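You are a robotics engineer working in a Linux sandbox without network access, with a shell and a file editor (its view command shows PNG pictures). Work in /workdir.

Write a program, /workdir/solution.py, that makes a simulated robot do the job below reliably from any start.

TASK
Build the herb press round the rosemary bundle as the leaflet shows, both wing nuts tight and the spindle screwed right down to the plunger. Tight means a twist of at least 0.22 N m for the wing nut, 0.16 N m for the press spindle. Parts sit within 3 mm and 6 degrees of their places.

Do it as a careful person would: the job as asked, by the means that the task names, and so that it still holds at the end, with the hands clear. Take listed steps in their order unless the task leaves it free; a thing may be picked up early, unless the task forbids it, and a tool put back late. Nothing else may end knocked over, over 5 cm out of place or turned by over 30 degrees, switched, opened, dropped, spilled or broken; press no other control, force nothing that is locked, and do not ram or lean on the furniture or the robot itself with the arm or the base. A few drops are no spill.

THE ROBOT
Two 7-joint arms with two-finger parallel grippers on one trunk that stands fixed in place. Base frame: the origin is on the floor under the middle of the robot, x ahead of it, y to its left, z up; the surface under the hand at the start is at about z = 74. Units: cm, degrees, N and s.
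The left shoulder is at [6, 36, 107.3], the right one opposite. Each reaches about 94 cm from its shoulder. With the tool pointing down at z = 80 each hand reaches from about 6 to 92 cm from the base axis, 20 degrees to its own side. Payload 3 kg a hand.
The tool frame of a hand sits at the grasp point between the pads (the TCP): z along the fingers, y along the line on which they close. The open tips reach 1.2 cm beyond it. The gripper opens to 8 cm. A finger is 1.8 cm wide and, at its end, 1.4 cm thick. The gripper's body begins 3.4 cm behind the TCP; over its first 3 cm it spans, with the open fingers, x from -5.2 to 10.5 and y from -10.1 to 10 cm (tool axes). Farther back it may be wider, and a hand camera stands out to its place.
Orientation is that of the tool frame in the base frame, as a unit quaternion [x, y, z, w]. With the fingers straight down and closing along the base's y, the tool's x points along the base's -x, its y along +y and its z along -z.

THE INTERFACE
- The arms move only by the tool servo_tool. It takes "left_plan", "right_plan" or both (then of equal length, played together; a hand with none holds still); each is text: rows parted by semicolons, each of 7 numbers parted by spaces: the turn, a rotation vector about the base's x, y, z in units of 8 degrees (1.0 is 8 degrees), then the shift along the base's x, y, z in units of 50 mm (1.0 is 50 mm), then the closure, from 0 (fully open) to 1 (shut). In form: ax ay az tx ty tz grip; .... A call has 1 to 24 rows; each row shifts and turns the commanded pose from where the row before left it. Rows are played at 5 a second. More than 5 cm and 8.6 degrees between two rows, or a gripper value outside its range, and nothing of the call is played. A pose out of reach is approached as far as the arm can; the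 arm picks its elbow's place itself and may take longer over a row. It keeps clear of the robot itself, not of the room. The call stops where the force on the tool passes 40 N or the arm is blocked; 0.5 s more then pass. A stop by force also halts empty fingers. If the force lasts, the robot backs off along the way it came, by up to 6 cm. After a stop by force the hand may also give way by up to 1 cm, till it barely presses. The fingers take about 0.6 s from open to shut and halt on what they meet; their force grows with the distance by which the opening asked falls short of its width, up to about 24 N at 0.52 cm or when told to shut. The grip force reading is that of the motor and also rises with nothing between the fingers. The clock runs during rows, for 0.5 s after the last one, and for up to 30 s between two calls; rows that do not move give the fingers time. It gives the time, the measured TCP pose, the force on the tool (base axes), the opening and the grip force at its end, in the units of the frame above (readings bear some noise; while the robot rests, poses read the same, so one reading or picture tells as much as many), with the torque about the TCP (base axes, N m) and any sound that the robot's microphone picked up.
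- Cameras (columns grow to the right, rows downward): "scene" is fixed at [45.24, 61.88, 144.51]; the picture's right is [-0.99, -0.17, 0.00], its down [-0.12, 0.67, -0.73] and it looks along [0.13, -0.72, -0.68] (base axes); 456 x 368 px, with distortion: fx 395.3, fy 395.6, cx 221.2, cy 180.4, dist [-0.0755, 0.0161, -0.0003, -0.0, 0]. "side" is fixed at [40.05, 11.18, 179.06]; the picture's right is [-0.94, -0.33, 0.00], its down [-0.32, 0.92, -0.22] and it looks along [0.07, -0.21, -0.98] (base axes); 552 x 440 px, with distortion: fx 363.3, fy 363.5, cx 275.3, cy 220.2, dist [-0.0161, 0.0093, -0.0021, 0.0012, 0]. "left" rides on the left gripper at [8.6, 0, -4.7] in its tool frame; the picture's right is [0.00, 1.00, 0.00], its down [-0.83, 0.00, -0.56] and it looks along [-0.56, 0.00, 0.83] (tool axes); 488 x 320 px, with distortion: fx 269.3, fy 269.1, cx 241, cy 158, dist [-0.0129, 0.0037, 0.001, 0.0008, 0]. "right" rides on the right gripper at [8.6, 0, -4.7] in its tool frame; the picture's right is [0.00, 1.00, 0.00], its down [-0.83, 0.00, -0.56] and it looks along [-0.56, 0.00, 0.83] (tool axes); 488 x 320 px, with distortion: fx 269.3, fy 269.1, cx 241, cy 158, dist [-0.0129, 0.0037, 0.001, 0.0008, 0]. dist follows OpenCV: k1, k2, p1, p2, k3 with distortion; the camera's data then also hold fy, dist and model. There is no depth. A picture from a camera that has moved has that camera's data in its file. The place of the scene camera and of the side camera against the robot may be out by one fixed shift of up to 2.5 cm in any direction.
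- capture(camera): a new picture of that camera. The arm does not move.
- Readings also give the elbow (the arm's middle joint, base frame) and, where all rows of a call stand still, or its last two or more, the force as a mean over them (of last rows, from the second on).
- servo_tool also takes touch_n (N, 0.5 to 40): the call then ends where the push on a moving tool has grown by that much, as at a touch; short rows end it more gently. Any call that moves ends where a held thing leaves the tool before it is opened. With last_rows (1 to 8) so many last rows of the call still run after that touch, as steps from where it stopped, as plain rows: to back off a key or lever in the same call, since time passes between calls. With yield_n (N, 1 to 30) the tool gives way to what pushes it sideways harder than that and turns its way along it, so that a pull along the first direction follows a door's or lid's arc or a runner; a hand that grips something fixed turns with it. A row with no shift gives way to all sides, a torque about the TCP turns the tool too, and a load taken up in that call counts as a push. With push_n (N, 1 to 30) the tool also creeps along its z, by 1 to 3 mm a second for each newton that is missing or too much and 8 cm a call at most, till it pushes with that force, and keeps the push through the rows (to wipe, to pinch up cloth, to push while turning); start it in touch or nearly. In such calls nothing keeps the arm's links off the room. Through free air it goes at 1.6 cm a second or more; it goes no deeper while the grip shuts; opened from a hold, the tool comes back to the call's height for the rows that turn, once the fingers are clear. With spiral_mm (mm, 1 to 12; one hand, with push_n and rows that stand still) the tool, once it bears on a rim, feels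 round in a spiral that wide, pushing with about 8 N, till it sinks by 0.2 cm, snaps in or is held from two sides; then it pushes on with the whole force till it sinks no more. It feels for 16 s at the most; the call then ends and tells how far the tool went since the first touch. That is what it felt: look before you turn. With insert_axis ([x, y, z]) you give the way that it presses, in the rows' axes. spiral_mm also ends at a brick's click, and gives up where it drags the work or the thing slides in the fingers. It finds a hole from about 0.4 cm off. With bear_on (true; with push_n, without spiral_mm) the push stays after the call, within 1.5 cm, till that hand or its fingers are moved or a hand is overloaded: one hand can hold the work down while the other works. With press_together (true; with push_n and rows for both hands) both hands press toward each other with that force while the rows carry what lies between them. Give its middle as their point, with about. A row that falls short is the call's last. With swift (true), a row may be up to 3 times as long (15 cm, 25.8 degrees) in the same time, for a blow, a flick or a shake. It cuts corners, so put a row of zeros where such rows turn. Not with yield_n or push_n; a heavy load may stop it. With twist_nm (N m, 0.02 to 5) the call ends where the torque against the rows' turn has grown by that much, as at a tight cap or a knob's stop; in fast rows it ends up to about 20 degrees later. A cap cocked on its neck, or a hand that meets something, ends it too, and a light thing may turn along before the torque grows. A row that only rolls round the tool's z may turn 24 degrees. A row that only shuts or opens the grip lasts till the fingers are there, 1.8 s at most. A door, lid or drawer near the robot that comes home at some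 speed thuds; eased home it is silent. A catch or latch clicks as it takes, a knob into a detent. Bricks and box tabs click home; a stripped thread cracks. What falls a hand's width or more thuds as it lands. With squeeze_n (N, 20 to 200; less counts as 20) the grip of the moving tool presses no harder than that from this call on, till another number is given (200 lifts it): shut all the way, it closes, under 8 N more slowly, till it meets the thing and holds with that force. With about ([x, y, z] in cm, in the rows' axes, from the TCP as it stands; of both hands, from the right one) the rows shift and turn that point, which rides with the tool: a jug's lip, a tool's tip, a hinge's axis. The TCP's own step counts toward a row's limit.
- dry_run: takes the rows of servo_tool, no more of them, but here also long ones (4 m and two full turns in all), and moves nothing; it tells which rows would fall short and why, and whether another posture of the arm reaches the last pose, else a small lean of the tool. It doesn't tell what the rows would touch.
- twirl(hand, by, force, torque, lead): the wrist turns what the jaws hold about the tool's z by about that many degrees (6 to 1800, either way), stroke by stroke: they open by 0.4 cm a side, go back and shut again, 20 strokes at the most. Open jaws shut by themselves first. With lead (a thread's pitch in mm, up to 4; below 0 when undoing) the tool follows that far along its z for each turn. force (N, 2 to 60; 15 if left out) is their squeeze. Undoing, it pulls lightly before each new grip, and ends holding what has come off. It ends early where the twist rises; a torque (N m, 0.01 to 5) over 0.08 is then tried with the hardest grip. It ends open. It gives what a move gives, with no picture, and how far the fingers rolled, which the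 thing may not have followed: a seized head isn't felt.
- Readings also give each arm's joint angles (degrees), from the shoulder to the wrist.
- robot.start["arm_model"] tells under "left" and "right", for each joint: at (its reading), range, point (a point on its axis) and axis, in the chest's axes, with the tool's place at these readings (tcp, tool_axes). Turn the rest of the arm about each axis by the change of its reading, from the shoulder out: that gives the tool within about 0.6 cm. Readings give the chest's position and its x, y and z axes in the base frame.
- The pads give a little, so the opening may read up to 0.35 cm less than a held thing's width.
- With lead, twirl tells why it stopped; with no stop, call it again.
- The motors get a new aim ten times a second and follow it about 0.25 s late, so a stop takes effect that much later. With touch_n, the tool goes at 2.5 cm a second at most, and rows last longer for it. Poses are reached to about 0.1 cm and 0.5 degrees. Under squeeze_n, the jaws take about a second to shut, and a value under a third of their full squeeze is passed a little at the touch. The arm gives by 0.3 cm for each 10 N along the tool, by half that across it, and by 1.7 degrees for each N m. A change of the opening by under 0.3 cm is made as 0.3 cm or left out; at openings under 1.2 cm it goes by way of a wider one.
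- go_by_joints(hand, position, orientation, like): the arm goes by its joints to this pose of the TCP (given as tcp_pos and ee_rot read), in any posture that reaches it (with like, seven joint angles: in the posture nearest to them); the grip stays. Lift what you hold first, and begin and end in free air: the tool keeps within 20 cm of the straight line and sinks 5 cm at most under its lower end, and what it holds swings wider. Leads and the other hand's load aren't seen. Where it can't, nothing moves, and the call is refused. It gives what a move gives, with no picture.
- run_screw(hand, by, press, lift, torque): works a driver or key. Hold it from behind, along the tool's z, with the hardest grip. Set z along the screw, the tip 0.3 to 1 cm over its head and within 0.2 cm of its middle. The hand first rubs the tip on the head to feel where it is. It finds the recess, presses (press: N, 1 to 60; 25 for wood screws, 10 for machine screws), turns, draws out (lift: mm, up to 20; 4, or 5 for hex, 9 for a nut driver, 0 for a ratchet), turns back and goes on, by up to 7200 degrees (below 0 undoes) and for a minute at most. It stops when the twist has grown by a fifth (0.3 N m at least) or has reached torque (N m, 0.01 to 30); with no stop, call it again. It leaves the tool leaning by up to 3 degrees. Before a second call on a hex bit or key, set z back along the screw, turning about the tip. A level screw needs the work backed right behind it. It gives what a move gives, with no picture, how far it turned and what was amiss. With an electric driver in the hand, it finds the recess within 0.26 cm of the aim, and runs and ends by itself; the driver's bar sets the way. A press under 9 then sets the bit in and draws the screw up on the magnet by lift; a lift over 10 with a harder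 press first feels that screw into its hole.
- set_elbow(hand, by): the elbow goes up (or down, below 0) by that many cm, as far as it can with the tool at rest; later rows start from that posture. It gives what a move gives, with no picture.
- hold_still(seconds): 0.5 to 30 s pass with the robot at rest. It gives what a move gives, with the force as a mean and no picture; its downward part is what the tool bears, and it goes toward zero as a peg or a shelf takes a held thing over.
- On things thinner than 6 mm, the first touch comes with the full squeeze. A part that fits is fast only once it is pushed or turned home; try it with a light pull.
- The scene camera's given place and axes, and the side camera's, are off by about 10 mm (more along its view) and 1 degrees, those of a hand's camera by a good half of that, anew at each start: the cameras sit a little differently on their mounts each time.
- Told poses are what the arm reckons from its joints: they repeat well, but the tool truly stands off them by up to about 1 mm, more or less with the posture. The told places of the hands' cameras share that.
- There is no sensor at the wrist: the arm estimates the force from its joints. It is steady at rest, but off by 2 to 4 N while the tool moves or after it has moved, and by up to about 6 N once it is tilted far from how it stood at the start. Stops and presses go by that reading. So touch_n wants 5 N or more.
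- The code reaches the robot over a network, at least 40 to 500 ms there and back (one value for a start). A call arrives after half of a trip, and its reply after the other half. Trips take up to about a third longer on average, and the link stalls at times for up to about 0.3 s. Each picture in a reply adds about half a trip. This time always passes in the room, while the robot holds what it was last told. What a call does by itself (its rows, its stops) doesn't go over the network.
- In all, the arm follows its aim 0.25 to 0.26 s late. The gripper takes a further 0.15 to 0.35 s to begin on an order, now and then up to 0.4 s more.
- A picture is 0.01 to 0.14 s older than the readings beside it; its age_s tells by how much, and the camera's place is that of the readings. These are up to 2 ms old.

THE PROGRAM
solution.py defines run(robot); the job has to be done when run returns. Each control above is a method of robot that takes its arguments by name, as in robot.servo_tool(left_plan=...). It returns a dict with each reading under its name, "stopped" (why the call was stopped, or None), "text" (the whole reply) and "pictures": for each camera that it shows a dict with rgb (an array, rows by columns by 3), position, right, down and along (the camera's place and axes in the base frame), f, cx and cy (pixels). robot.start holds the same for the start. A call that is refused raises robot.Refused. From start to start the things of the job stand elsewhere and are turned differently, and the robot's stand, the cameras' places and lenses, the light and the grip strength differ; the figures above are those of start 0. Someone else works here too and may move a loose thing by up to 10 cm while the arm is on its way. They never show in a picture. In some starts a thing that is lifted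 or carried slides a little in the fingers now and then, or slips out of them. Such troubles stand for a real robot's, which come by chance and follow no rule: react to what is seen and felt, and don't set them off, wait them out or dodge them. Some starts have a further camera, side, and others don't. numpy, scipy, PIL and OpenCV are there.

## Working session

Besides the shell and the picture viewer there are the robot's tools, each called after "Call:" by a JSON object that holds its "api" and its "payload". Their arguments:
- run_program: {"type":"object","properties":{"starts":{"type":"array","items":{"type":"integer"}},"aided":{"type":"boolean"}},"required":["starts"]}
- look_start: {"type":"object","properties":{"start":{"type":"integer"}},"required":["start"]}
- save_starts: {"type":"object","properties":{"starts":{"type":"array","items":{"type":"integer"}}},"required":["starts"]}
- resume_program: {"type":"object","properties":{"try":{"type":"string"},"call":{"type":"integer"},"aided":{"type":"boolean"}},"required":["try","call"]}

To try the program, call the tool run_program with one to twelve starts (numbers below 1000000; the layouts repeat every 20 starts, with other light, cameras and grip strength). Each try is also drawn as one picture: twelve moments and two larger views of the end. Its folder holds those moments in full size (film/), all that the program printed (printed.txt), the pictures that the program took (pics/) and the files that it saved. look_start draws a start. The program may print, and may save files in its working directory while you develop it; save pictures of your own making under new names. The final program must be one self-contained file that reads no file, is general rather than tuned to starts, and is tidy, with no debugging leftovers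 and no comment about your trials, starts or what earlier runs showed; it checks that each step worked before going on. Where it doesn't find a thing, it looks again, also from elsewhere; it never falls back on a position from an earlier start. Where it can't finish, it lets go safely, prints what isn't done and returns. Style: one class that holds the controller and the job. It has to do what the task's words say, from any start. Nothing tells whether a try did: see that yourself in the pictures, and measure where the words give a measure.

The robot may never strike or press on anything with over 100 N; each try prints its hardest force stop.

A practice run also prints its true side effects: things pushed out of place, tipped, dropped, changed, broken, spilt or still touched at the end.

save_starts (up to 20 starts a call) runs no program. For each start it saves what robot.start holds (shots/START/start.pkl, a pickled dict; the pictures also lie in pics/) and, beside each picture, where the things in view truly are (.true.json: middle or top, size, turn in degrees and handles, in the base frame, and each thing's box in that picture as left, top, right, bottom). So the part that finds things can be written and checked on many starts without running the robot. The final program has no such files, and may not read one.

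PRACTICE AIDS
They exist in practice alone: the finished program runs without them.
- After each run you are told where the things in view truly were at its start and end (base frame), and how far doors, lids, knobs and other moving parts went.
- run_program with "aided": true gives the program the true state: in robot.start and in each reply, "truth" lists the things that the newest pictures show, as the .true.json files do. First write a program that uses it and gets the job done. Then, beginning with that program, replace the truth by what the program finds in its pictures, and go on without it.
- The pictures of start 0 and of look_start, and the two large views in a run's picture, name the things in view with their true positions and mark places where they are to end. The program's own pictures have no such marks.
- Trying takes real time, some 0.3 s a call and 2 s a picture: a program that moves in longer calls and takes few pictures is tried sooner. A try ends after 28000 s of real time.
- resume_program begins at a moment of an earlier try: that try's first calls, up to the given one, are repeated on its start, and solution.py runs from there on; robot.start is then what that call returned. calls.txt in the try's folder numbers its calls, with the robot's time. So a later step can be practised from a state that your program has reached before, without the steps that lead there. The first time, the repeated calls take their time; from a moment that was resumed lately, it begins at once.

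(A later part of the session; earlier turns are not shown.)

```bash
cd /workdir && cat src/38_plan.py src/25_parts.py
```

```text
SIDE = {"left": 1, "right": -1}
SHOULDER = {hand: np.array([6, 36 * side, 107.3]) for hand, side in SIDE.items()}
REACH, ROLL = 71.5, 140
TIP_ROUNDING = 0.3
HAND_BOXES = np.array([[(-2.1, -10.2, -10.3), (2.1, 10.2, -3.4)], [(-5.2, -1.8, -8.3), (-2.1, 1.8, -4.5)],
                       [(2.1, -1.6, -10.3), (11, 1.6, -4.5)], [(-3, -6, -10.3), (3, 6, -7)],
                       [(-4.4, -4.4, -16), (4.4, 4.4, -10.3)], [(-3.6, -9, -16), (3.6, 9, -10.3)], [(-6, -6, -27), (6, 6, -16)]])
ARM_BOXES = np.array([[(-5, -4.6, -4.6), (12.5, 4.6, 4.6)], [(-4, -4, -28), (11, 4, -4.6)]])
BOX_CORNERS = grid((0, 0, 0), (1, 1, 1), 1)


def wrist_roll(hand, tool):
    """About how far the last joint stands from the middle of its range, and the yaw that belongs to this reading."""
    lean, yaw = swing_twist(tool)
    azimuth = bearing(tool[:3, 3] - SHOULDER[hand])
    middle = azimuth - 45 * SIDE[hand] - 0.7 * lean @ heading(azimuth)
    return wrap(yaw - middle), middle + wrap(yaw - middle)


def outward(hand, tool):
    """The level line from the shoulder to the tool."""
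    return (tool[:3, 3] - SHOULDER[hand]) * [1, 1, 0]


def wrist_pose(hand, tool):
    """About where the wrist is while the elbow is up, with z along the forearm and x to the side on which that bulges."""
    forearm, axis = unit(unit(outward(hand, tool)) - 0.7 * Z), tool[:3, 2]
    ahead = unit(forearm - axis * (forearm @ axis))
    return frame(tool[:3, 3] - 20.7 * axis - 8.8 * ahead, forearm, SIDE[hand] * np.cross(axis, ahead))


def stretch(hand, tool):
    return np.linalg.norm(wrist_pose(hand, tool)[:3, 3] - SHOULDER[hand])


def leg(hand, start, goal, step=4.5, turn=8.0, count=1):
    """The poses from a start to a goal, in even steps, that keep the wrist's roll within its range."""
    ends = np.array([[*tool[:3, 3], *swing_twist(tool)[0], wrist_roll(hand, tool)[1]] for tool in (start, goal)])
    change = ends[1] - ends[0]
    count = max(count, np.linalg.norm(change[:3]) / step, (np.linalg.norm(change[3:6]) + abs(change[6])) / turn)
    return [pose(v[:3], v[3:6]) @ hand_down((0, 0, 0), v[6]) for v in np.linspace(*ends, int(np.ceil(count)) + 1)[1:]]


def route(hand, stops, *steps):
    return [tool for start, goal in zip(stops, stops[1:]) for tool in leg(hand, start, goal, *steps)]


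def plan_text(poses, closures):
    """The rows that lead from each pose to the next, with one closure for all or one for each."""
    rows = [[*turn_between(a, b) / 8, *(b[:3, 3] - a[:3, 3]) / 5, closure]
            for a, b, closure in zip(poses, poses[1:], np.broadcast_to(closures, len(poses) - 1))]
    return ";".join(" ".join(f"{value:.5f}" for value in row) for row in rows)


def camera_pose(eye, target, right=None):
    """The tool's pose with its camera at a point and looking at another."""
    along = unit(np.subtract(target, eye))
    return frame(eye, along, np.cross(Z, along) if right is None else right) @ inverse(CAMERA)


def way_out(tool):
    """The direction in which fingers slide off what they held: upward, or backward if the tool lies flat."""
    across = tool[:3, 1]
    return unit(Z - across * across[2]) if tool[2, 2] < -0.5 else unit(0.1 * Z - tool[:3, 2])


def gaps(boxes, at, scene):
    """How near boxes at a pose come to each thing of a scene, and last to the ground."""
    corners = apply(at, (boxes[:, :1] + BOX_CORNERS * (boxes[:, 1:] - boxes[:, :1])).reshape(-1, 3))
    near = ((scene.points > corners.min(axis=0) - 3) & (scene.points < corners.max(axis=0) + 3)).all(axis=1)
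    beyond = np.abs(apply(inverse(at), scene.points[near])[:, None] - boxes.mean(axis=1)) - (boxes[:, 1] - boxes[:, 0]) / 2
    out = np.full(scene.owners[-1] + 1, 3.0)
    np.minimum.at(out, scene.owners[near], np.linalg.norm(np.maximum(beyond, 0), axis=2).min(axis=1))
    return np.append(out, (corners[:, 2] - ground(corners, scene.floors)).min())


def pose_cost(hand, tool, opening, scene):
    """How awkward a pose is for a hand, and the way out of it; infinite where it is out of reach or touches."""
    ends, line = (tool, shifted(tool, 7 * way_out(tool))), outward(hand, tool)
    roll, reach = wrist_roll(hand, tool)[0], max(stretch(hand, end) for end in ends)
    forward = swing_twist(tool)[0] @ np.cross(unit(line), Z)
    if abs(roll) > ROLL or reach > REACH or tool[2, 2] > 0.1 or forward > max(np.linalg.norm(line) - 35, 25):
        return np.inf
    arm = min(gaps(ARM_BOXES, wrist_pose(hand, end), scene).min() for end in ends)
    if arm < 1:
        return np.inf
    cost = 0.5 * (roll / ROLL) ** 4 + max(forward - 15, 0) / 15 + 3 - arm
    cost += np.interp(reach, (66, 68, 70, REACH), (0, 0.1, 0.4, 4))
    cost += 10 * sum(apart(snag, tool) < 10 and angle_between(snag[:3, 2], tool[:3, 2]) < 15 for snag in scene.snags)
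    for boxes, least, ample in ((HAND_BOXES, 0.4, 2.5), (finger_boxes(opening), 0.02, 0.9)):
        gap = gaps(boxes, tool, scene)
        if gap.min() > least:
            shifts = [out * way_out(tool) + up * Z for out, up in ((1.2, 0), (2.5, 0), (5, 0), (7, 2.5), (7, 7), (7, 11))]
            gap = np.min([gap] + [gaps(boxes, shifted(tool, shift), scene) for shift in shifts], axis=0)
        if gap.min() <= least:
            return np.inf
        cost += (ample * np.maximum(1 - gap[:-1] / ample, 0) ** 2 + 4 * np.maximum(least + 0.33 - gap[:-1], 0)).sum()
    return cost


def grips(at, opening, widths, leans, yaws=range(0, 360, 15), cost=0.0, nudge=np.eye(4), low=False, rough=False):
    """Ways to take a part: the tool at a point of it, leaning about the line of closing, at any of the yaws about its axis.

    A low grip is made slowly, with the fingertips at the ground; after a rough one the part is put down and taken anew.
    """
    return [Record(tool=pose(at, Y * lean) @ hand_down((0, 0, 0)) @ nudge, opening=opening, widths=widths, yaws=yaws,
                   lean=lean, cost=cost + abs(lean) / 50, low=low, rough=rough, level=False) for lean in leans]


def snatches(openings, widths, above):
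    """Rough grips for a part that is hard to get at: a little above its middle, from any side, however it lies."""
    return [changed(grip, level=True) for opening in openings for grip in
            grips(Z * above, opening, widths, (0, 25, -25, 45, -45), cost=6, rough=True)]


def flips(part):
    """The turns that leave a part as it is: a lying one with two like ends may be raised by either."""
    alike = part.kind in ("tube", "bundle", "sleeve") and part.pose[2, 2] < 0.7
    return [turned(np.eye(4), X * angle, part.middle) for angle in BOTH_WAYS[:1 + alike]]


def grip_frame(part):
    """The part's pose; if it lies, it is rolled about its axis till its y axis is level."""
    axis = part.pose[:3, 2]
    return part.pose if axis[2] > 0.7 else frame(part.pose[:3, 3], axis, Z)


def grip_pose(part, grip, yaw, floors):
    """The tool's pose for a grip; for a low grip the fingertips are brought down to what the part lies on."""
    tool = (pose(centre(part)) if grip.level else grip_frame(part)) @ pose(turn=Z * yaw) @ grip.tool
    if grip.low:
        tips = apply(tool, [(x, y * (grip.opening / 2 + 1.42), 1.2) for x in (-0.9, 0.9) for y in (-1, 1)])
        lowest, level = apply(part.pose, part.cloud)[:, 2].min(), ground(tips, floors)
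        level = level if lowest < TABLE + 2 else lowest + 0.1
        tool = shifted(tool, Z * min(0.03 - (tips[:, 2] - level).min(), 1.1))
    return tool


BOTH_WAYS = (0, 180)
SLIGHT = (0, 12, -12, 24, -24)
STEEP = (40, -40, 55, -55, 70, -70, 90, -90)
RAISING_GRIPS = {"tube": grips((0, 0, 4.6), 7.6, (4.5, 5.2), (70,), (0,))[0],
                 "bundle": grips((0, 0, 3.9), 6.8, (3.5, 4.3), (70,), (0,))[0],
                 "nut": grips((0, 0, 1.2), 5.6, (1.3, 4.2), (70,), (0,), low=True)[0],
                 "sleeve": grips((0, 0, 8), 4.6, (1.5, 2.1), (90,), (0,), low=True)[0],
                 "spindle": grips((0, 0, 4.6), 3.6, (0.7, 1.25), (75,), (0,), nudge=pose(-Z * 0.5))[0]}
GRIPS = {
    "base": [grip for flip in BOTH_WAYS for grip in
             grips((0, 5.5, 2.87), 2.0, (0.4, 1.0), SLIGHT, [*range(-30, 31, 15), *range(150, 211, 15)],
                   nudge=pose(turn=Z * flip))],
    "pan": [grip for flip in BOTH_WAYS for grip in grips((0, 4.95, 2.2), 2.6, (0.12, 0.8), SLIGHT, nudge=pose(turn=Z * flip))],
    "disc": grips((0, 0, 2.2), 7.8, (5.5, 6.2), SLIGHT[:3]) + grips((0, 0, 2.6), 7.8, (5.5, 6.2), SLIGHT[1:], cost=0.3),
    "tube": grips((0, 0, 4.6), 7.6, (4.5, 5.2), SLIGHT + STEEP) + snatches((6.0, 7.2), (4.4, 7.0), 0.6),
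    "bundle": grips((0, 0, 3.9), 6.8, (3.5, 4.3), SLIGHT + STEEP) + snatches((5.0, 6.2), (3.4, 6.0), 0.6),
    "plunger": grips((0, 0, 2.6), 4.8, (1.4, 2.0), SLIGHT) + grips((0, 0, 2.7), 4.0, (1.4, 2.0), STEEP)
    + grips((0, 0, 2.6), 4.0, (1.4, 2.0), (-70, 90, -90, 105), BOTH_WAYS, low=True, rough=True)
    + snatches((5.2, 6.4), (1.4, 5.0), 0.4)
    + [grip for skew in (-90, 90) for grip in
       grips((0, 0, 0.4), 2.2, (0.5, 1.1), (90,), range(-30, 31, 15), 6, pose(-Z * 2.3, Z * skew), rough=True)],
    "sleeve": grips((0, 0, 9.2), 4.6, (1.5, 2.1), SLIGHT)
    + [grip for height in (8, 9.5, 6.5) for opening in (4.6, 3.0) for grip in
       grips((0, 0, height), opening, (1.5, 2.1), (70, -70, 90, -90), (0, 180, 30, -30, 150, 210),
             abs(height - 8) / 3 + (4.6 - opening) / 3, low=True)],
    "crossbar": grips((0, 0, 1.4), 6.0, (2.9, 3.4), SLIGHT[:3], BOTH_WAYS)
    + grips((0, 0, 1.8), 4.4, (2.9, 3.4), SLIGHT[:3], BOTH_WAYS, cost=1)
    + [grip for roll in (15, -15, 30, -30) for grip in
       grips((0, 0, 1.0), 5.0, (1.2, 3.8), SLIGHT[:3], BOTH_WAYS, 2 + abs(roll) / 30, pose(turn=X * roll), low=True, rough=True)],
    "nut": grips((0, 0, 1.55), 4.0, (1.3, 1.85), (0,), BOTH_WAYS)
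    + grips((0, 0, 1.3), 5.0, (0.2, 4.2), SLIGHT, range(0, 360, 30), 2.5, low=True, rough=True)
    + [RAISING_GRIPS["nut"]] + grips((0, 0, 1.4), 5.6, (1.3, 4.2), (90, -90, 106, -106, 123, -123), BOTH_WAYS, low=True)
    + [grip for skew in (0, -20, 20, -45, 45, -70, 70, -90, 90) for aside in (0, -0.5, 0.5) for grip in
       grips((0, 0, 1.2), 5.2 - abs(skew) / 75, (0.2, 4.2), (90, -90, 123, -123), BOTH_WAYS, 2 + (skew / 25) ** 2 + abs(aside),
             pose(X * aside, Z * skew), low=True, rough=True)],
    "spindle": grips((0, 0, 7.6), 6.6, (3.7, 4.7), (0,), range(0, 360, 60))
    + [grip for height in (4.6, 3.6, 2.6) for opening in (3.6, 2.2) for back in (0, 0.5) for side in (1, -1) for grip in
       grips((0, 0, height), opening, (0.7, 1.25), (75 * side, 90 * side), (90 - 90 * side,),
             (4.6 - height) / 4 + (3.6 - opening) / 5 + back, pose(-Z * back), rough=side < 0)]
    + grips((0, 0, 7.4), 6.0, (3.7, 4.7), (90, -90, 75, -75), BOTH_WAYS, 2, pose(-Z * 0.3), rough=True)
    + [grip for skew in (-90, 90) for grip in
       grips((0, 0, 7.4), 3.0, (1.2, 2.0), (90, -90), BOTH_WAYS, 2, pose(-Z * 1.9, Z * skew), rough=True)]
    + grips((0, 0, 1.0), 2.4, (0.7, 1.25), (75, -75), BOTH_WAYS, 3, low=True, rough=True),
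}


def place(mate, at, entry=0.0, drop=0.0, opening=None, yaws=range(0, 360, 15), snug=True, stance=np.eye(4), thread=None):
    """A place on another part. The first touch may come `entry` above it, and the part is let go `drop` above it."""
    return Record(mate=mate, offset=pose(at), entry=entry, drop=drop, opening=opening, yaws=yaws, snug=snug, stance=stance,
                  thread=thread, hands=HANDS)


def goal_pose(target, yaw=0.0, above=0.0):
    return target.mate.pose @ target.offset @ pose(Z * above, Z * yaw) @ target.stance


NUT_THREAD = Record(pitch=0.14, depth=0.8, flats=180, opening=5.2, torque=0.22)
SPINDLE_THREAD = Record(pitch=0.5, depth=2.5, flats=60, opening=5.8, torque=0.16)
ORDER = ("pan", "disc", "tube", "bundle", "plunger", "sleeve", "sleeve", "crossbar", "nut", "nut", "spindle")
BOARD_LOADS = {"left board": ("pan", "disc", "bundle", "plunger", "tube"),
               "right board": ("sleeve", "sleeve", "crossbar", "spindle", "nut", "nut")}
TAPS = 0.15 * np.array([0 * X, X, -X, Y, -Y])
PARKED = {hand: hand_down([45, 48 * side, 104]) for hand, side in SIDE.items()}
WORK_AREA = ((38, -62), (92, 58))
SURVEY = [((44, 26, 112), (64, 28), None), ((58, 50, 108), (66, 28), None), ((72, 44, 113), (74, 36), -Y),
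          ((76, 22, 113), (74, 16), -Y), ((66, 22, 104), (68, -2), None), ((44, 16, 108), (64, 0), None),
          ((56, 8, 108), (70, 30), None)]
SURVEY_ORDER = {"left": (0, 1, 2, 3, 4, 5, 6), "right": (6, 5, 4, 1, 2, 3, 0)}
def wing(turn):
    outline = [(0.7, 0.12), (1.36, 0.39), (1.95, 1.35), (1.71, 2.18), (1.13, 2.1), (0.7, 1.0)]
    return solid("glinting", outline, -0.18, 0.18, place=pose(turn=Z * turn) @ pose(turn=X * 90), gap=0.15)


def knob(radius, z0, z1):
    outline = np.stack([circle(radius, 6, 30 + aside) for aside in (-4, 4)], axis=1).reshape(-1, 2)
    return solid("black", outline, z0, z1, gap=0.2)


def pair(colour, radius, z0, z1, gap):
    return [solid(colour, radius, z0, z1, place=pose(X * x), gap=gap) for x in (-ROD_SPREAD, ROD_SPREAD)]


TABLE = 74.0
BOARD = 0.8
ROD_SPREAD = 7.8
SHAPES = {
    "base": [solid("teal", rounded_box(10, 6.4, 1.5), 0, 1.45, gap=0.5), solid("teal", 5.8, 1.45, 2.25, 5.17, gap=0.5),
             *pair("steel", 0.4, 1.45, 14.9, 0.4)],
    "pan": [solid("mirroring", 5.1, 0, 3.2, 4.8, gap=0.4), solid("steel", 4.8, 0, 0.4, gap=0.6), solid("steel", 0.4, 0.4, 1.4)],
    "disc": [solid("white", 3.0, 0, 2.1, 2.55), solid("white", 2.55, 0, 1.2, 0.43)],
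    "tube": [solid("mirroring", 2.5, 0, 6, 2.23)],
    "bundle": [solid("green", 2.02, 0.5, 4.5), solid("green", 1.57, 0, 5)],
    "plunger": [solid("red", 2.12, 0, 0.78), solid("red", 0.88, 0.78, 3.4)],
    "sleeve": [solid("black", 0.93, 0, 11, 0.57)],
    "crossbar": [solid("brown", rounded_box(9.5, 1.6, 0.55), 0, 1.4, 0.6), solid("brass", 1.3, 1.4, 1.8, 0.72, gap=0.2),
                 *pair("black", 0.43, 1.35, 1.4, 0.2)],
    "nut": [solid("glinting", 0.84, 0, 1.2, 0.42, gap=0.15), wing(0), wing(180)],
    "spindle": [solid("glinting", 0.55, 0, 6.55, gap=0.2), knob(2.28, 6.55, 7.91), knob(1.98, 7.91, 8.2)],
    "left board": [solid("wood", rounded_box(13.5, 15.5, 0.05), 0, 0.8, gap=1.0)],
    "right board": [solid("wood", rounded_box(13.5, 15.5, 0.05), 0, 0.8, gap=1.0),
                    solid("wood", rounded_box(1.8, 1.8, 0.05), 0.8, 4.3, 0.6, pose([8, 3, 0]), gap=0.8),
                    *[solid("wood", 0.35, 0.8, 3.0, place=pose([x, 7, 0]), gap=1.0) for x in (-9, -2)]],
}
COLOURS = {
    "teal": [(-0.39, -0.05, -0.7), (0.17, 0.17, 0.7)],
    "wood": [(0.2, 0.34, -0.4), (0.08, 0.13, 0.45)],
    "green": [(0.06, 0.33, -0.56), (0.07, 0.14, 0.5)],
    "red": [(0.9, 0.16, -0.9), (0.33, 0.3, 0.7)],
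    "brown": [(0.3, 0.3, -1.15), (0.12, 0.2, 0.35)],
    "brass": [(0.23, 0.68, -0.74), (0.12, 0.18, 0.55)],
    "black": [(0.04, 0.05, -1.45), (0.14, 0.2, 0.5)],
    "steel": [(0.02, 0.04, -0.35), (0.1, 0.16, 0.8)],
    "white": [(0.0, 0.03, -0.1), (0.08, 0.13, 0.55)],
}
```

```bash
cd /workdir && cat rd.sh; ls -d 036_*; cat t75.py; grep -n "centre_bundle" 036_*/out.txt 032_*/out.txt | cut -c1-200 | head -60
```

```text
#!/bin/bash
# rd.sh RUN from-regex first last [width]
awk -v pat="$2" '$0~pat{c=1} c' runs/$1/out.txt | grep -vE '^ *- (stroke|follow|lower)|look_closer|look_round|twist_nm|- plan .* = None' | sed -E 's/ r=[0-9]+//; s/stopped in row [0-9]+( \((right|left) hand\))?: //; s/; the commanded pose is now the measured one//; s/ x \[[^]]*\]//; s/ q=\[[^]]*\]//; s/the force on the tool changed by as much as was asked/touch/; s/ yaw -?[0-9]+\/-?[0-9]+//g; s/ sc 1.00//g' | sed -E 's/^( *(> grasp|- plan|- confirm) \w+) \[[^]]*\] tilt [0-9.]+( sc [0-9.]+)? ERR \[[^]]*\] ttilt [0-9]+/\1/' | uniq | sed -n "$3,$4p" | cut -c1-${5:-200}
from lab2 import *
L=Log('036_start391')
ks=[k for k,l in enumerate(L.raw) if 386<l['n']<=392]; print(ks)
p=L.press(ks[0]); nut=min([q for q in p.parts if q.kind=='nut'],key=lambda q:np.linalg.norm(centre(q)-[64,-5,89]))
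views=[L.view(k) for k in ks]
p.look_round=lambda *a:views
b=p.look_closer(nut,p.others(nut)); print(centre(b),b.score)
others=p.others(nut)
for v in views:
    t=changed(b); print(v.no,rate(t,[v],(1,1,.4,10,10,10),others), centre(t), look_scores(t,t.pose[:3,:3],centre(t)[None],[v]))
print(fit_pose(changed(b),views,(1,1,.4,10,10,10),others),look_scores(b,b.pose[:3,:3],centre(b)[None],views),overlap(b,others))
print([(q.kind,centre(q)) for q in p.parts])
tile([draw(v,[b],4,crop=b,pad=25,size=400,others=others) for v in views],3,'a')
for h in HANDS: m=inverse(CAMERA)@L.d['mounts'][h]; print(h,m[:3,3],turn_between(np.eye(4),m))ls: cannot access '036_*': No such file or directory
grep: 036_*/out.txt: No such file or directory
grep: 032_*/out.txt: No such file or directory
```

```bash
cd /workdir && cat dev/log.py; cat lab2.py
```

```text
import resource, os, re, pickle, time, traceback, functools
LOG = Record(f=None, depth=0, views=[], truth={}, t0=time.time(), tag='')
TRUE = {'base':'press base','pan':'drip pan','disc':'drain disc','tube':'sieve tube','bundle':'rosemary bundle','plunger':'red plunger','crossbar':'wooden crossbar','sleeve':'black sleeve','nut':'wing nut','spindle':'press spindle'}
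def P(*a):
    LOG.f.write('  '*LOG.depth+' '.join(str(x) for x in a)+'\n'); LOG.f.flush()
def r2(v,n=2): return '['+' '.join(f'{x:.{n}f}' for x in np.ravel(v))+']'
def err(part):
    l=LOG.truth.get(TRUE.get(part.kind),[])
    s=f'{part.kind} {r2(centre(part))} tilt {angle_between(part.pose[:3,2],Z):.1f} sc {part.score:.2f}'
    if not l: return s
    t=min(l,key=lambda t:np.linalg.norm(centre(part)-t['centre']))
    return s+f" ERR {r2(centre(part)-t['centre'])} ttilt {t['tilt']} yaw {bearing(part.pose[:,0]):.0f}/{t['yaw']:.0f}"
def tl(h,T):
    l,y=swing_twist(T); return f'{h[0]} {r2(T[:3,3],1)} lean {np.linalg.norm(l):.0f} roll {wrist_roll(h,T)[0]:.0f} str {stretch(h,T):.0f}'
def brief(x):
    if isinstance(x,Record):
        if hasattr(x,'kind'): return err(x)
        if hasattr(x,'grip') and hasattr(x,'tool'): return f'way({tl(x.hand,x.tool)} glean {x.grip.lean} at {r2(x.grip.tool[:3,3],1)} cost {x.cost:.1f})'
        if hasattr(x,'mate'): return f'on {x.mate.kind} {r2(x.offset[:3,3],1)}'
        if hasattr(x,'image'): return f'view{x.no}'
        return '.'
    if isinstance(x,np.ndarray): return r2(x[:3,3]) if x.shape==(4,4) else r2(x)
    if isinstance(x,list): return f'list{len(x)}'
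    if isinstance(x,(float,np.floating)): return f'{x:.2f}'
    if isinstance(x,tuple): return ''
    return str(x)
def wrap_method(name,enter=True):
    f=getattr(HerbPress,name)
    @functools.wraps(f)
    def g(self,*a,**k):
        if enter: P(f'> {name}',*[brief(x) for x in a],f't={self.now["time_s"]} n={LOG.n} r={time.time()-LOG.t0:.0f}')
        LOG.depth+=1
        try: r=f(self,*a,**k)
        finally: LOG.depth-=1
        extra=''
        if name in('confirm','find','let_go','screw_down') and hasattr(a[0],'kind'): extra=err(a[0])
        if name=='measure_load': extra=err(self.load.part)+f' held {r2(self.load.held[:3,3])} ax {r2(self.load.held[:3,2])} x {r2(self.load.held[:3,0])} {LOG.fit/.7:.2f} {LOG.rates[-1:]}'
        if name=='stroke': extra=r2(self.load.part.pose[:3,3])
        if name=='lower': extra=f'left {self.aim[a[0]][2,3]-a[1]:.2f}'
        if name=='confirm': extra+=f' rate {LOG.rates[-1]}'
        if name=='follow_press': extra=err(self.part('base'))+f' fit {LOG.fit:.2f}'
        if name=='first_look': extra=''.join('\n    '+err(p) for p in self.parts)
        if name=='follow_press': extra+=f' basescore {self.part("base").score:.2f}'
        if name in('confirm','measure_load'): LOG.rates=[]
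        P(f'< {name}' if enter else f'- {name} '+' '.join(brief(x) for x in a[:2]),'=',brief(r),extra)
        return r
    setattr(HerbPress,name,g)
for n in 'first_look find look_closer look_round survey grasp put insert let_go set_down make_room centre_bundle install screw_down bring_base_near'.split(): wrap_method(n)
for n in 'is_fast confirm follow_press measure_load plan lower stroke wanted_shift'.split(): wrap_method(n,False)
LOG.rates=[]; LOG.n=0; LOG.fit=0
_rate,_fit,_call,_snap,_reach=rate,fit_pose,HerbPress.call,HerbPress.snap,HerbPress.in_reach
def rate(*a,**k):
    r=_rate(*a,**k); LOG.rates.append(round(float(r),2)); return r
def fit_pose(*a,**k):
    LOG.fit=_fit(*a,**k); return LOG.fit
def note(r):
    if r.get('truth'):
        T={}
        for t in r['truth']: T.setdefault(t['name'],[]).append(t)
        LOG.truth.update(T)
def call(self,control,**k):
    r=_call(self,control,**k); LOG.n+=1; note(r)
    if control=='set_elbow': P(f". {LOG.n} elbow {k['hand']} {r[k['hand']+'_elbow']} q={r2(r[k['hand']+'_joint angles'],0)} t={r['time_s']}",[l for l in r['text'].split('\n') if not re.match(r'(time_s|left_|right_|chest|truth|\w+ joints allow)',l)])
    if control=='servo_tool':
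        h='left' if 'left_plan' in k else 'right'; n=self.now
        extra=[l for l in n['text'].split('\n') if l and not re.match(r'(time_s|left_|right_|chest|truth|\w+ joints allow|\w+ hand: (played|all))',l)]
        opts={a:b for a,b in k.items() if 'plan' not in a}; rows=k[h+'_plan'].count(';')+1
        if opts or r['stopped'] or rows==1 or any('heard' in l or 'reach' in l for l in extra):
            P(f". {LOG.n} {h[0]}{rows} {opts or ''} p={n[h+'_tcp_pos']} F={n[h+'_ft_force']} M={n[h+'_moment'][2]} w={n[h+'_gripper_width']} g={n[h+'_finger_force']} q={r2(n[h+'_joint angles'][2:],0)}",'STOP' if r['stopped'] else '',' | '.join(extra).replace("the commanded pose now lies on the row's line, as far along as the tool got",'')[:330])
    return r
def snap(self,hand):
    v=_snap(self,hand); v.no=len(LOG.views)
    LOG.views.append(dict(pic={k:(cv2.imencode('.png',x)[1] if k=='rgb' else x) for k,x in self.now['pictures'][hand].items()},hand=hand,width=self.width(hand),truth=self.now.get('truth'),n=LOG.n,t=self.now['time_s'],
        parts=[(p.kind,p.pose.copy(),p.mate is not None) for p in self.parts],held=self.load and (self.load.part.kind,self.load.held.copy())))
    return v
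def in_reach(self,hand,*tools):
    r=_reach(self,hand,*tools); LOG.n+=1
    if not r: P('  unreachable',tl(hand,tools[-1]))
    return r
_look=HerbPress.look
def look(self,hand):
    before=[p.score for p in self.parts]; v=_look(self,hand)
    for p,b in zip(self.parts,before):
        if p.score<b: P('MISSED',f'view{v.no}',err(p))
    return v
HerbPress.call,HerbPress.snap,HerbPress.in_reach,HerbPress.look=call,snap,in_reach,look
_init=HerbPress.__init__
def init(self,robot): _init(self,robot); LOG.press=self
HerbPress.__init__=init
def traced(name):
    f=getattr(HerbPress,name)
    def g(self):
        try: return f(self)
        except Exception: P(traceback.format_exc()[-900:]); raise
    setattr(HerbPress,name,g)
traced('build'); traced('finish')
_run=run
def run(robot):
    LOG.f=open('out.txt','w'); note(robot.start)
    try: _run(robot)
    except Exception: P(traceback.format_exc()); print('CRASH',traceback.format_exc()[-300:])
    finally:
        s=LOG.press; P('end',s.now['time_s'],'real',round(time.time()-LOG.t0),s.undone)
        print('t',s.now['time_s'],'real',round(time.time()-LOG.t0),'MB',resource.getrusage(resource.RUSAGE_SELF).ru_maxrss//1024)
        pickle.dump(dict(views=LOG.views,bias=s.bias,mounts=s.mounts,white=s.white,leaflet=[{**vars(p),'solids':[vars(x) for x in p.solids]} for p in s.parts if p.kind=='leaflet'][0],parts=[(p.kind,p.pose,p.mate is not None) for p in s.parts]),open('log.pkl','wb'))
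import pickle,glob,sys,os,time
for f in sorted(glob.glob('/workdir/src/*.py')): exec(compile(open(f).read(),f,'exec'))
TRUE = {'base':'press base','pan':'drip pan','disc':'drain disc','tube':'sieve tube','bundle':'rosemary bundle','plunger':'red plunger','crossbar':'wooden crossbar','sleeve':'black sleeve','nut':'wing nut','spindle':'press spindle'}
np.set_printoptions(precision=2,suppress=True,linewidth=200)
def r2(v,n=2): return '['+' '.join(f'{x:.{n}f}' for x in np.ravel(v))+']'
class Log:
    def __init__(s,run):
        s.dir=sorted(glob.glob(f'/workdir/runs/{run}'))[-1]
        s.d=pickle.load(open(s.dir+'/log.pkl','rb')); s.raw=s.d['views']; s.cache={}
    def view(s,k):
        if k not in s.cache:
            l=s.raw[k]; pic=dict(l['pic']); pic['rgb']=cv2.imdecode(pic['rgb'],1)
            v=make_view(pic,l['hand'],l['width']); v.rgb=pic['rgb']
            v.tool=shifted(v.tool,-s.d['bias'][v.hand]); v.eye=v.tool@s.d['mounts'][v.hand]; describe(v,s.d['white'][v.hand]); v.no=k
            s.cache[k]=v
        return s.cache[k]
    def parts(s,k):
        out=[make_part(kind,p.copy()) if kind!='leaflet' else s.leaflet() for kind,p,m in s.raw[k]['parts']]
        for p,(_,_,m) in zip(out,s.raw[k]['parts']): p.score=1.0; p.mate=out[0] if m else None
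        if out and all(p.kind!='leaflet' for p in out): out.append(s.leaflet())
        return out
    def leaflet(s):
        c=s.d['leaflet']
        if isinstance(c,dict): return Record(**{**c,'solids':[Record(**x) for x in c['solids']]})
        f=c[c[:,2]<74.1]; a=unit(f[-1]-f[0]); yaw=bearing(a)-90; h=LEAFLET.height
        card=solid("white",h*np.array([(0,0),(2*LEAFLET.slope,0),(LEAFLET.slope,1)]),-np.linalg.norm(f[-1]-f[0]),0,place=pose(turn=X*90),gap=1.0)
        return changed(make_part("leaflet",pose(f[0],Z*yaw),[card]),score=1.0)
    def truth(s,k,kind,near):
        l=[t for t in s.raw[k]['truth'] or [] if t['name']==TRUE[kind]]
        return min(l,key=lambda t:np.linalg.norm(np.subtract(t['centre'],near))) if l else None
    def press(s,k):
        class R: start={'left_tcp_pos':[45,48,104],'right_tcp_pos':[45,-48,104],'left_ee_rot':[0,1,0,0],'right_ee_rot':[0,1,0,0],'text':''}
        p=HerbPress(R()); p.parts=s.parts(k); p.mounts=s.d['mounts']; p.in_reach=lambda *a:True; p.working=s.raw[k]['hand']
        return p
def draw(v,parts,sc=2,crop=None,pad=10,size=None,others=None):
    im=cv2.resize((255*(v.rgb[:,:,::-1]/255.)**0.75).astype(np.uint8),None,fx=sc,fy=sc,interpolation=cv2.INTER_CUBIC); U=[]
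    for p in parts:
        e=visible_edges(v,p,parts if others is None else others)
        if not len(e[0]): continue
        m=match_edges(v,p.pose,*e,1)
        if crop is None or p is crop: U.append(m.pixels)
        for u,o,w in zip(m.pixels,m.offset,m.met):
            cv2.circle(im,tuple(np.round(((u+.5)*sc-.5)*4).astype(int)),4,(0,255,0) if w>0.3 else (0,0,255),-1,cv2.LINE_AA,2)
    if crop is not None and U:
        U=np.vstack(U); c=(U.min(0)+U.max(0))/2; r=(U.max(0)-U.min(0)).max()/2+pad
        im=cv2.getRectSubPix(im,(int(2*r*sc),)*2,tuple(c*sc))
    if size: im=cv2.resize(im,(size,size),interpolation=cv2.INTER_AREA)
    return im[::-1,::-1].copy()
def tile(ims,cols,name):
    h,w=max(i.shape[0] for i in ims),max(i.shape[1] for i in ims)
    ims=[np.pad(i,((0,h-i.shape[0]),(0,w-i.shape[1]),(0,0))) for i in ims]
    while len(ims)%cols: ims.append(np.zeros_like(ims[0]))
    cv2.imwrite(f'/workdir/v/{name}.png',np.vstack([np.hstack(ims[i:i+cols]) for i in range(0,len(ims),cols)]))
def label(im,t): return cv2.putText(im,str(t),(4,16),0,0.55,(0,255,255),1,cv2.LINE_AA)
import re
def closer_calls(L,kind):
    """(start n, guess centre, view numbers, result line) of each look_closer."""
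    lines=open(L.dir+'/out.txt').read().split('\n'); out=[]
    for i,l in enumerate(lines):
        m=re.search(r'> look_closer '+kind+r' \[(\S+) (\S+) (\S+)\].* n=(\d+)',l)
        if not m: continue
        res=next((x for x in lines[i:] if '< look_closer' in x),'')
        cnt=next((int(re.search(r'list(\d+)',x).group(1)) for x in lines[i:] if '< look_round' in x),0)
        n=int(m.group(4)); ks=[k for k,r in enumerate(L.raw) if r['n']>n][:cnt]
        if ks: out.append((n,np.array([float(m.group(j)) for j in (1,2,3)]),ks,res.strip()))
    return out
```

```bash
cd /workdir && grep -n -A1 "centre_bundle" runs/036_*/out.txt runs/032_*/out.txt | grep -E "centre_bundle" | cut -c1-210 | head -70; ./rd.sh 036_start395 'install bundle' 1 75 190
```

```text
runs/036_start381/out.txt:158:  > centre_bundle bundle [58.83 -4.41 79.70] tilt 0.0 sc 1.00 ERR [-0.07 -0.11 0.00] ttilt 0 yaw 40/-51 t=238.0 n=127 r=776
runs/036_start381/out.txt:161:  < centre_bundle = False 
runs/036_start383/out.txt:186:  > centre_bundle bundle [67.96 -0.11 79.70] tilt 0.0 sc 1.00 ERR [0.06 -0.01 0.00] ttilt 0 yaw -20/-70 t=268.7 n=153 r=909
runs/036_start383/out.txt:189:  < centre_bundle = False 
runs/036_start385/out.txt:136:  > centre_bundle bundle [58.45 -14.10 79.70] tilt 0.0 sc 1.00 ERR [-0.05 0.00 -0.00] ttilt 0 yaw -16/-116 t=214.7 n=113 r=697
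runs/036_start385/out.txt:140:  < centre_bundle = False 
runs/036_start386/out.txt:140:  > centre_bundle bundle [71.97 -2.30 79.70] tilt 0.0 sc 1.00 ERR [-0.03 0.00 0.00] ttilt 0 yaw 16/-156 t=230.1 n=112 r=814
runs/036_start386/out.txt:153:  < centre_bundle = True 
runs/036_start386/out.txt:154:  > centre_bundle bundle [71.88 -2.27 79.70] tilt 0.0 sc 1.00 ERR [0.08 -0.07 0.00] ttilt 0 yaw 16/-156 t=259.4 n=128 r=882
runs/036_start386/out.txt:157:  < centre_bundle = False 
runs/036_start387/out.txt:157:  > centre_bundle bundle [63.47 3.98 79.70] tilt 0.0 sc 1.00 ERR [-0.03 -0.02 -0.00] ttilt 0 yaw 31/123 t=249.7 n=137 r=778
runs/036_start387/out.txt:160:  < centre_bundle = False 
runs/036_start388/out.txt:133:  > centre_bundle bundle [63.01 -7.00 79.70] tilt 0.0 sc 1.00 ERR [0.01 0.10 -0.00] ttilt 0 yaw -7/-1 t=180.6 n=105 r=683
runs/036_start388/out.txt:136:  < centre_bundle = False 
runs/036_start390/out.txt:165:  > centre_bundle bundle [65.47 -14.31 79.70] tilt 0.0 sc 1.00 ERR [-0.03 -0.01 -0.00] ttilt 0 yaw -30/72 t=265.9 n=143 r=821
runs/036_start390/out.txt:178:  < centre_bundle = True 
runs/036_start390/out.txt:179:  > centre_bundle bundle [65.40 -14.40 79.70] tilt 0.0 sc 1.00 ERR [0.00 -0.00 -0.00] ttilt 0 yaw -30/72 t=296.9 n=160 r=879
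runs/036_start390/out.txt:182:  < centre_bundle = False 
runs/036_start391/out.txt:134:  > centre_bundle bundle [63.83 2.65 79.70] tilt 0.0 sc 1.00 ERR [0.03 0.05 0.00] ttilt 0 yaw 19/-11 t=209.2 n=106 r=684
runs/036_start391/out.txt:146:  < centre_bundle = True 
runs/036_start391/out.txt:147:  > centre_bundle bundle [63.87 2.73 79.70] tilt 0.0 sc 1.00 ERR [-0.03 -0.07 0.00] ttilt 0 yaw 19/-11 t=236.8 n=121 r=746
runs/036_start391/out.txt:150:  < centre_bundle = False 
runs/036_start392/out.txt:145:  > centre_bundle bundle [68.96 -10.26 79.70] tilt 0.0 sc 1.00 ERR [-0.04 -0.06 0.00] ttilt 0 yaw -4/63 t=217.4 n=121 r=575
runs/036_start392/out.txt:148:  < centre_bundle = False 
runs/036_start395/out.txt:146:  > centre_bundle bundle [63.71 8.32 79.70] tilt 0.0 sc 1.00 ERR [0.01 -0.08 -0.00] ttilt 0 yaw -6/-174 t=230.9 n=123 r=724
runs/036_start395/out.txt:158:  < centre_bundle = True 
runs/036_start395/out.txt:249:  > centre_bundle bundle [63.23 8.26 79.79] tilt 0.0 sc 1.00 ERR [-0.17 -0.04 0.09] ttilt 0 yaw -2/-177 t=417.0 n=229 r=1107
runs/036_start395/out.txt:259:  < centre_bundle = True 
runs/036_start395/out.txt:260:  > centre_bundle bundle [63.37 8.24 79.79] tilt 0.0 sc 1.00 ERR [-0.03 -0.06 0.09] ttilt 0 yaw -2/-177 t=435.2 n=238 r=1147
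runs/036_start395/out.txt:263:  < centre_bundle = False 
runs/036_start396/out.txt:134:  > centre_bundle bundle [68.79 1.86 79.70] tilt 0.0 sc 1.00 ERR [-0.01 -0.14 0.00] ttilt 0 yaw -26/-63 t=209.1 n=106 r=737
runs/036_start396/out.txt:137:  < centre_bundle = False 
runs/036_start398/out.txt:145:  > centre_bundle bundle [65.97 -11.29 79.70] tilt 0.0 sc 1.00 ERR [-0.03 0.01 -0.00] ttilt 0 yaw -39/-76 t=229.5 n=121 r=747
runs/036_start398/out.txt:148:  < centre_bundle = False 
runs/032_start300/out.txt:146:  > centre_bundle bundle [65.78 -12.94 79.70] tilt 0.0 sc 1.00 ERR [-0.02 0.06 -0.00] ttilt 0 yaw 60/159 t=248.2 n=121 r=657
runs/032_start300/out.txt:158:  < centre_bundle = True 
runs/032_start300/out.txt:181:  > centre_bundle bundle [66.00 -12.99 79.70] tilt 0.0 sc 1.00 ERR [-0.00 -0.09 0.00] ttilt 0 yaw 2/159 t=319.3 n=158 r=781
runs/032_start300/out.txt:182:  < centre_bundle = False 
runs/032_start302/out.txt:176:  > centre_bundle bundle [59.29 6.96 79.70] tilt 0.0 sc 1.00 ERR [-0.01 0.06 -0.00] ttilt 0 yaw 19/-108 t=259.5 n=150 r=739
runs/032_start302/out.txt:179:  < centre_bundle = False 
runs/032_start304/out.txt:157:  > centre_bundle bundle [62.17 -6.15 79.70] tilt 0.0 sc 1.00 ERR [-0.03 0.05 -0.00] ttilt 0 yaw 31/26 t=225.3 n=128 r=654
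runs/032_start304/out.txt:160:  < centre_bundle = False 
runs/032_start305/out.txt:142:  > centre_bundle bundle [58.55 -14.17 79.70] tilt 0.0 sc 1.00 ERR [-0.05 0.03 -0.00] ttilt 0 yaw -13/-110 t=222.2 n=112 r=678
runs/032_start305/out.txt:146:  < centre_bundle = False 
runs/032_start307/out.txt:186:  > centre_bundle bundle [64.85 2.89 79.70] tilt 0.0 sc 1.00 ERR [0.05 0.09 -0.00] ttilt 0 yaw -42/48 t=316.8 n=164 r=850
runs/032_start307/out.txt:189:  < centre_bundle = False 
runs/032_start309/out.txt:159:  > centre_bundle bundle [54.88 -4.06 79.70] tilt 0.0 sc 1.00 ERR [-0.02 0.04 -0.00] ttilt 0 yaw -47/-103 t=247.2 n=136 r=760
runs/032_start309/out.txt:163:  < centre_bundle = False 
runs/032_start310/out.txt:187:  > centre_bundle bundle [65.29 -14.11 79.70] tilt 0.0 sc 1.00 ERR [-0.01 -0.01 -0.00] ttilt 0 yaw 152/58 t=302.3 n=164 r=815
runs/032_start310/out.txt:191:  < centre_bundle = False 
runs/032_start313/out.txt:204:  > centre_bundle bundle [55.38 9.72 79.70] tilt 0.0 sc 1.00 ERR [0.08 0.12 -0.00] ttilt 0 yaw -58/171 t=393.9 n=207 r=1029
runs/032_start313/out.txt:207:  < centre_bundle = False 
runs/032_start314/out.txt:146:  > centre_bundle bundle [62.19 -2.65 79.70] tilt 0.0 sc 1.00 ERR [-0.11 0.05 -0.00] ttilt 0 yaw 13/1 t=226.4 n=122 r=691
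runs/032_start314/out.txt:149:  < centre_bundle = False 
runs/032_start315/out.txt:145:  > centre_bundle bundle [63.47 8.24 79.70] tilt 0.0 sc 1.00 ERR [-0.03 -0.06 -0.00] ttilt 0 yaw -1/-170 t=226.6 n=121 r=734
runs/032_start315/out.txt:148:  < centre_bundle = False 
runs/032_start317/out.txt:140:  > centre_bundle bundle [60.31 10.91 79.70] tilt 0.0 sc 1.00 ERR [0.01 0.01 0.00] ttilt 0 yaw -24/-54 t=211.1 n=112 r=694
runs/032_start317/out.txt:152:  < centre_bundle = True 
runs/032_start317/out.txt:191:  > centre_bundle bundle [60.11 10.76 79.72] tilt 0.0 sc 1.00 ERR [0.01 -0.04 0.02] ttilt 0 yaw 4/-55 t=303.9 n=165 r=861
runs/032_start317/out.txt:192:  < centre_bundle = False 
runs/032_start319/out.txt:158:  > centre_bundle bundle [60.79 8.23 79.70] tilt 0.0 sc 1.00 ERR [-0.11 0.03 -0.00] ttilt 0 yaw 16/-145 t=298.0 n=137 r=825
runs/032_start319/out.txt:161:  < centre_bundle = False 
> install bundle [86.19 35.95 77.24] tilt 0.0 sc 0.83 ERR [-0.01 -0.05 -0.06] ttilt 0 on tube [0.0 0.0 0.0] t=200.9 n=104
  - plan bundle list97 = way(l [86.2 36.0 78.6] lean 12 roll 46 str 68 glean -12 at [0.0 0.0 3.9] cost 0.5) 
  > grasp bundle way(l [86.2 36.0 78.6] lean 12 roll 46 str 68 glean -12 at [0.0 0.0 3.9] cost 0.5) t=200.9 n=106
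    - confirm bundle view32 = True bundle [86.19 35.97 77.29] tilt 0.0 sc 0.83 ERR [-0.01 -0.03 -0.01] ttilt 0 rate 0.91
    . 109 l1  p=[86.18, 36.04, 83.16] F=[-0.4, 0.7, 0.6] M=0.1 w=6.78 g=0.1  
    . 110 l10 {'touch_n': 9} p=[86.14, 35.99, 78.66] F=[-2.6, -0.3, 2.0] M=0.05 w=6.78 g=0.0  
    . 111 l1 {'squeeze_n': 20} p=[86.13, 36.0, 78.66] F=[-2.9, -0.2, 2.0] M=0.02 w=4.1 g=19.0  
  < grasp = True 
  . 112 l6 {'touch_n': 15} p=[86.17, 35.98, 84.65] F=[-0.7, 1.0, 1.5] M=-0.06 w=4.1 g=18.9  
  - measure_load view33 = True bundle [86.20 35.97 83.25] tilt 0.3 sc 0.83 ERR [-0.10 -0.03 -0.05] ttilt 0 held [0.81 0.00 3.81] ax [-0.21 0.00 -0.98] 1.11 [1.22]
  > put on tube [0.0 0.0 0.0] t=215.6 n=113
    - measure_load view34 = True bundle [63.37 8.12 88.25] tilt 0.5 sc 0.83 ERR [-0.13 0.02 -0.05] ttilt 1 held [0.81 0.00 3.81] ax [-0.21 0.00 -0.98] 1.12 []
    . 117 l1  p=[63.37, 8.15, 89.61] F=[-2.6, 1.3, 0.3] M=0.01 w=4.1 g=19.2  
    > insert left [63.41 8.17 84.80] on tube [0.0 0.0 0.0] [0.00 0.00 0.00] t=221.1 n=117
      . 118 l5 {'touch_n': 8} p=[63.35, 8.17, 87.68] F=[-2.4, 0.6, 0.8] M=0.07 w=4.1 g=19.4  
        . 119 l17 {'touch_n': 6} p=[63.38, 8.21, 84.62] F=[-2.3, -0.3, 0.1] M=0.05 w=4.1 g=19.0  
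    < insert = True 
  < put = True 
  > let_go on tube [0.0 0.0 0.0] t=226.8 n=119
    . 120 l1  p=[63.39, 8.23, 84.64] F=[-3.3, -0.5, 1.3] M=0.03 w=6.8 g=0.1  
    . 122 l1  p=[63.37, 8.21, 91.68] F=[-1.0, 0.0, -0.1] M=-0.07 w=7.99 g=0.0  
    - confirm bundle view35 = True bundle [63.71 8.32 79.70] tilt 0.0 sc 0.83 ERR [0.01 -0.08 -0.00] ttilt 0 rate 1.27
  < let_go = None 
  > centre_bundle bundle [63.71 8.32 79.70] tilt 0.0 ERR [0.01 -0.08 -0.00] ttilt 0 t=230.9 n=123
    - plan tube list80 = way(l [63.5 8.3 81.8] lean 0 roll -10 str 55 glean 0 at [0.0 0.0 4.6] cost 0.2) 
    > grasp tube way(l [63.5 8.3 81.8] lean 0 roll -10 str 55 glean 0 at [0.0 0.0 4.6] cost 0.2) t=241.7 n=130
      - confirm tube view39 = True tube [63.56 8.26 80.20] tilt 0.0 ERR [-0.04 -0.04 -0.00] ttilt 0 rate 1.12
      . 133 l1  p=[63.53, 8.28, 86.25] F=[-3.3, 0.6, 0.4] M=0.18 w=7.59 g=0.1  
      . 134 l10 {'touch_n': 9} p=[63.54, 8.29, 81.79] F=[-1.1, -0.9, 1.7] M=0.15 w=7.59 g=0.1  
      . 135 l1 {'squeeze_n': 200} p=[63.54, 8.29, 81.8] F=[-0.4, -0.8, 1.8] M=0.13 w=5.0 g=31.7  
    < grasp = True 
    . 136 l4 {'touch_n': 8} p=[63.21, 8.06, 81.8] F=[0.8, -2.0, 0.8] M=0.06 w=5.0 g=31.9  
    . 137 l1  p=[63.21, 8.06, 81.8] F=[0.1, -2.3, 0.9] M=0.06 w=7.59 g=0.2  
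  < centre_bundle = True 
  - plan bundle list56 = way(l [63.6 8.2 81.1] lean 0 roll 80 str 55 glean 0 at [0.0 0.0 3.9] cost 0.8) 
  > grasp bundle way(l [63.6 8.2 81.1] lean 0 roll 80 str 55 glean 0 at [0.0 0.0 3.9] cost 0.8) t=258.9 n=140
    - confirm bundle view40 = True bundle [63.34 8.11 79.70] tilt 0.0 ERR [-0.06 -0.09 -0.00] ttilt 0 rate 1.28
    . 143 l1  p=[63.31, 8.16, 85.55] F=[-2.1, -1.2, 2.1] M=0.06 w=6.8 g=0.0  
    . 144 l10 {'touch_n': 9} p=[63.31, 8.13, 81.08] F=[-1.2, -0.8, 2.8] M=0.0 w=6.8 g=0.1  
    . 145 l1 {'squeeze_n': 20} p=[63.31, 8.13, 81.1] F=[-2.0, -0.8, 2.4] M=0.05 w=5.0 g=19.2  
    . 146 l1  p=[63.31, 8.13, 81.1] F=[-1.9, -0.8, 2.4] M=0.05 w=6.8 g=0.0  
  < grasp = False 
  > find bundle [63.34 8.11 79.70] tilt 0.0 sc 0.00 ERR [-0.06 -0.09 -0.00] ttilt 0 t=273.6 n=147
  < find = True bundle [63.45 8.51 79.98] tilt 14.7 ERR [0.05 0.31 0.28] ttilt 0
  - plan bundle list62 = way(l [63.1 8.4 81.3] lean 3 roll 91 str 54 glean 12 at [0.0 0.0 3.9] cost 1.0) 
  > grasp bundle way(l [63.1 8.4 81.3] lean 3 roll 91 str 54 glean 12 at [0.0 0.0 3.9] cost 1.0) t=283.9 n=155
    - confirm bundle view44 = True bundle [63.49 8.36 79.81] tilt 14.6 ERR [0.09 0.16 0.11] ttilt 0 rate 0.64
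    . 158 l1  p=[63.18, 8.24, 85.69] F=[0.7, 0.4, 2.1] M=0.16 w=6.8 g=0.1  
    . 159 l10 {'touch_n': 9} p=[63.2, 8.24, 81.15] F=[-2.2, 0.2, 0.2] M=0.17 w=6.8 g=0.1  
    . 160 l1 {'squeeze_n': 20} p=[63.22, 8.22, 81.13] F=[-1.0, 0.5, -0.2] M=0.15 w=4.91 g=18.8  
    . 161 l1  p=[63.21, 8.21, 81.12] F=[-1.5, 0.1, -0.1] M=0.11 w=6.8 g=0.1  
  < grasp = False 
  > find bundle [63.49 8.36 79.81] tilt 14.6 sc 0.00 ERR [0.09 0.16 0.11] ttilt 0 t=298.7 n=162
  < find = True bundle [63.46 8.63 79.98] tilt 11.2 ERR [0.06 0.43 0.28] ttilt 0
  - plan bundle list62 = way(l [63.3 8.5 81.4] lean 8 roll -29 str 52 glean -12 at [0.0 0.0 3.9] cost 1.2) 
  > grasp bundle way(l [63.3 8.5 81.4] lean 8 roll -29 str 52 glean -12 at [0.0 0.0 3.9] cost 1.2) t=309.2 n=170
    - confirm bundle view48 = True bundle [63.54 8.48 79.78] tilt 8.2 ERR [0.14 0.28 0.08] ttilt 0 rate 0.97
    . 173 l1  p=[63.08, 8.41, 85.7] F=[-2.1, 0.4, 1.6] M=0.09 w=6.8 g=0.1  
    . 174 l10 {'touch_n': 9} p=[63.37, 8.41, 81.12] F=[-1.6, -0.1, 1.9] M=0.09 w=6.8 g=0.0  
    . 175 l1 {'squeeze_n': 20} p=[63.41, 8.44, 81.13] F=[-2.1, -0.1, 1.4] M=0.11 w=4.89 g=19.0  
    . 176 l1  p=[63.41, 8.44, 81.13] F=[-1.2, 0.1, 1.3] M=0.12 w=6.8 g=0.1  
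  < grasp = False 
  > find bundle [63.54 8.48 79.78] tilt 8.2 sc 0.00 ERR [0.04 0.38 0.08] ttilt 0 t=327.0 n=177
  < find = True bundle [63.70 8.43 79.70] tilt 8.6 ERR [0.20 0.33 -0.00] ttilt 0
  - plan bundle list56 = way(l [63.6 8.2 81.1] lean 8 roll -87 str 58 glean -12 at [0.0 0.0 3.9] cost 2.5) 
  > grasp bundle way(l [63.6 8.2 81.1] lean 8 roll -87 str 58 glean -12 at [0.0 0.0 3.9] cost 2.5) t=335.1 n=185
    - confirm bundle view52 = True bundle [63.71 8.43 79.72] tilt 9.1 ERR [0.21 0.33 0.02] ttilt 0 rate 0.63
    . 189 l1  p=[63.74, 7.9, 85.53] F=[-1.6, -0.5, 1.2] M=0.08 w=6.8 g=0.2  
    . 190 l10 {'touch_n': 9} p=[63.56, 8.3, 81.02] F=[-2.2, -1.2, 0.7] M=0.08 w=6.8 g=0.1  
    . 191 l1 {'squeeze_n': 20} p=[63.56, 8.22, 81.17] F=[-2.1, -1.8, 3.7] M=0.02 w=5.02 g=17.6  
    . 192 l1  p=[63.56, 8.28, 81.02] F=[-1.3, 0.1, 0.1] M=0.09 w=6.83 g=0.1  
  < grasp = False 
  > find bundle [63.71 8.43 79.72] tilt 9.1 sc 0.00 ERR [0.21 0.13 0.02] ttilt 0 t=355.2 n=193
  < find = True bundle [63.71 8.47 79.64] tilt 8.4 ERR [0.21 0.17 -0.06] ttilt 0
  - plan bundle list63 = way(l [63.6 8.3 81.0] lean 5 roll 91 str 57 glean 12 at [0.0 0.0 3.9] cost 2.5) 
```

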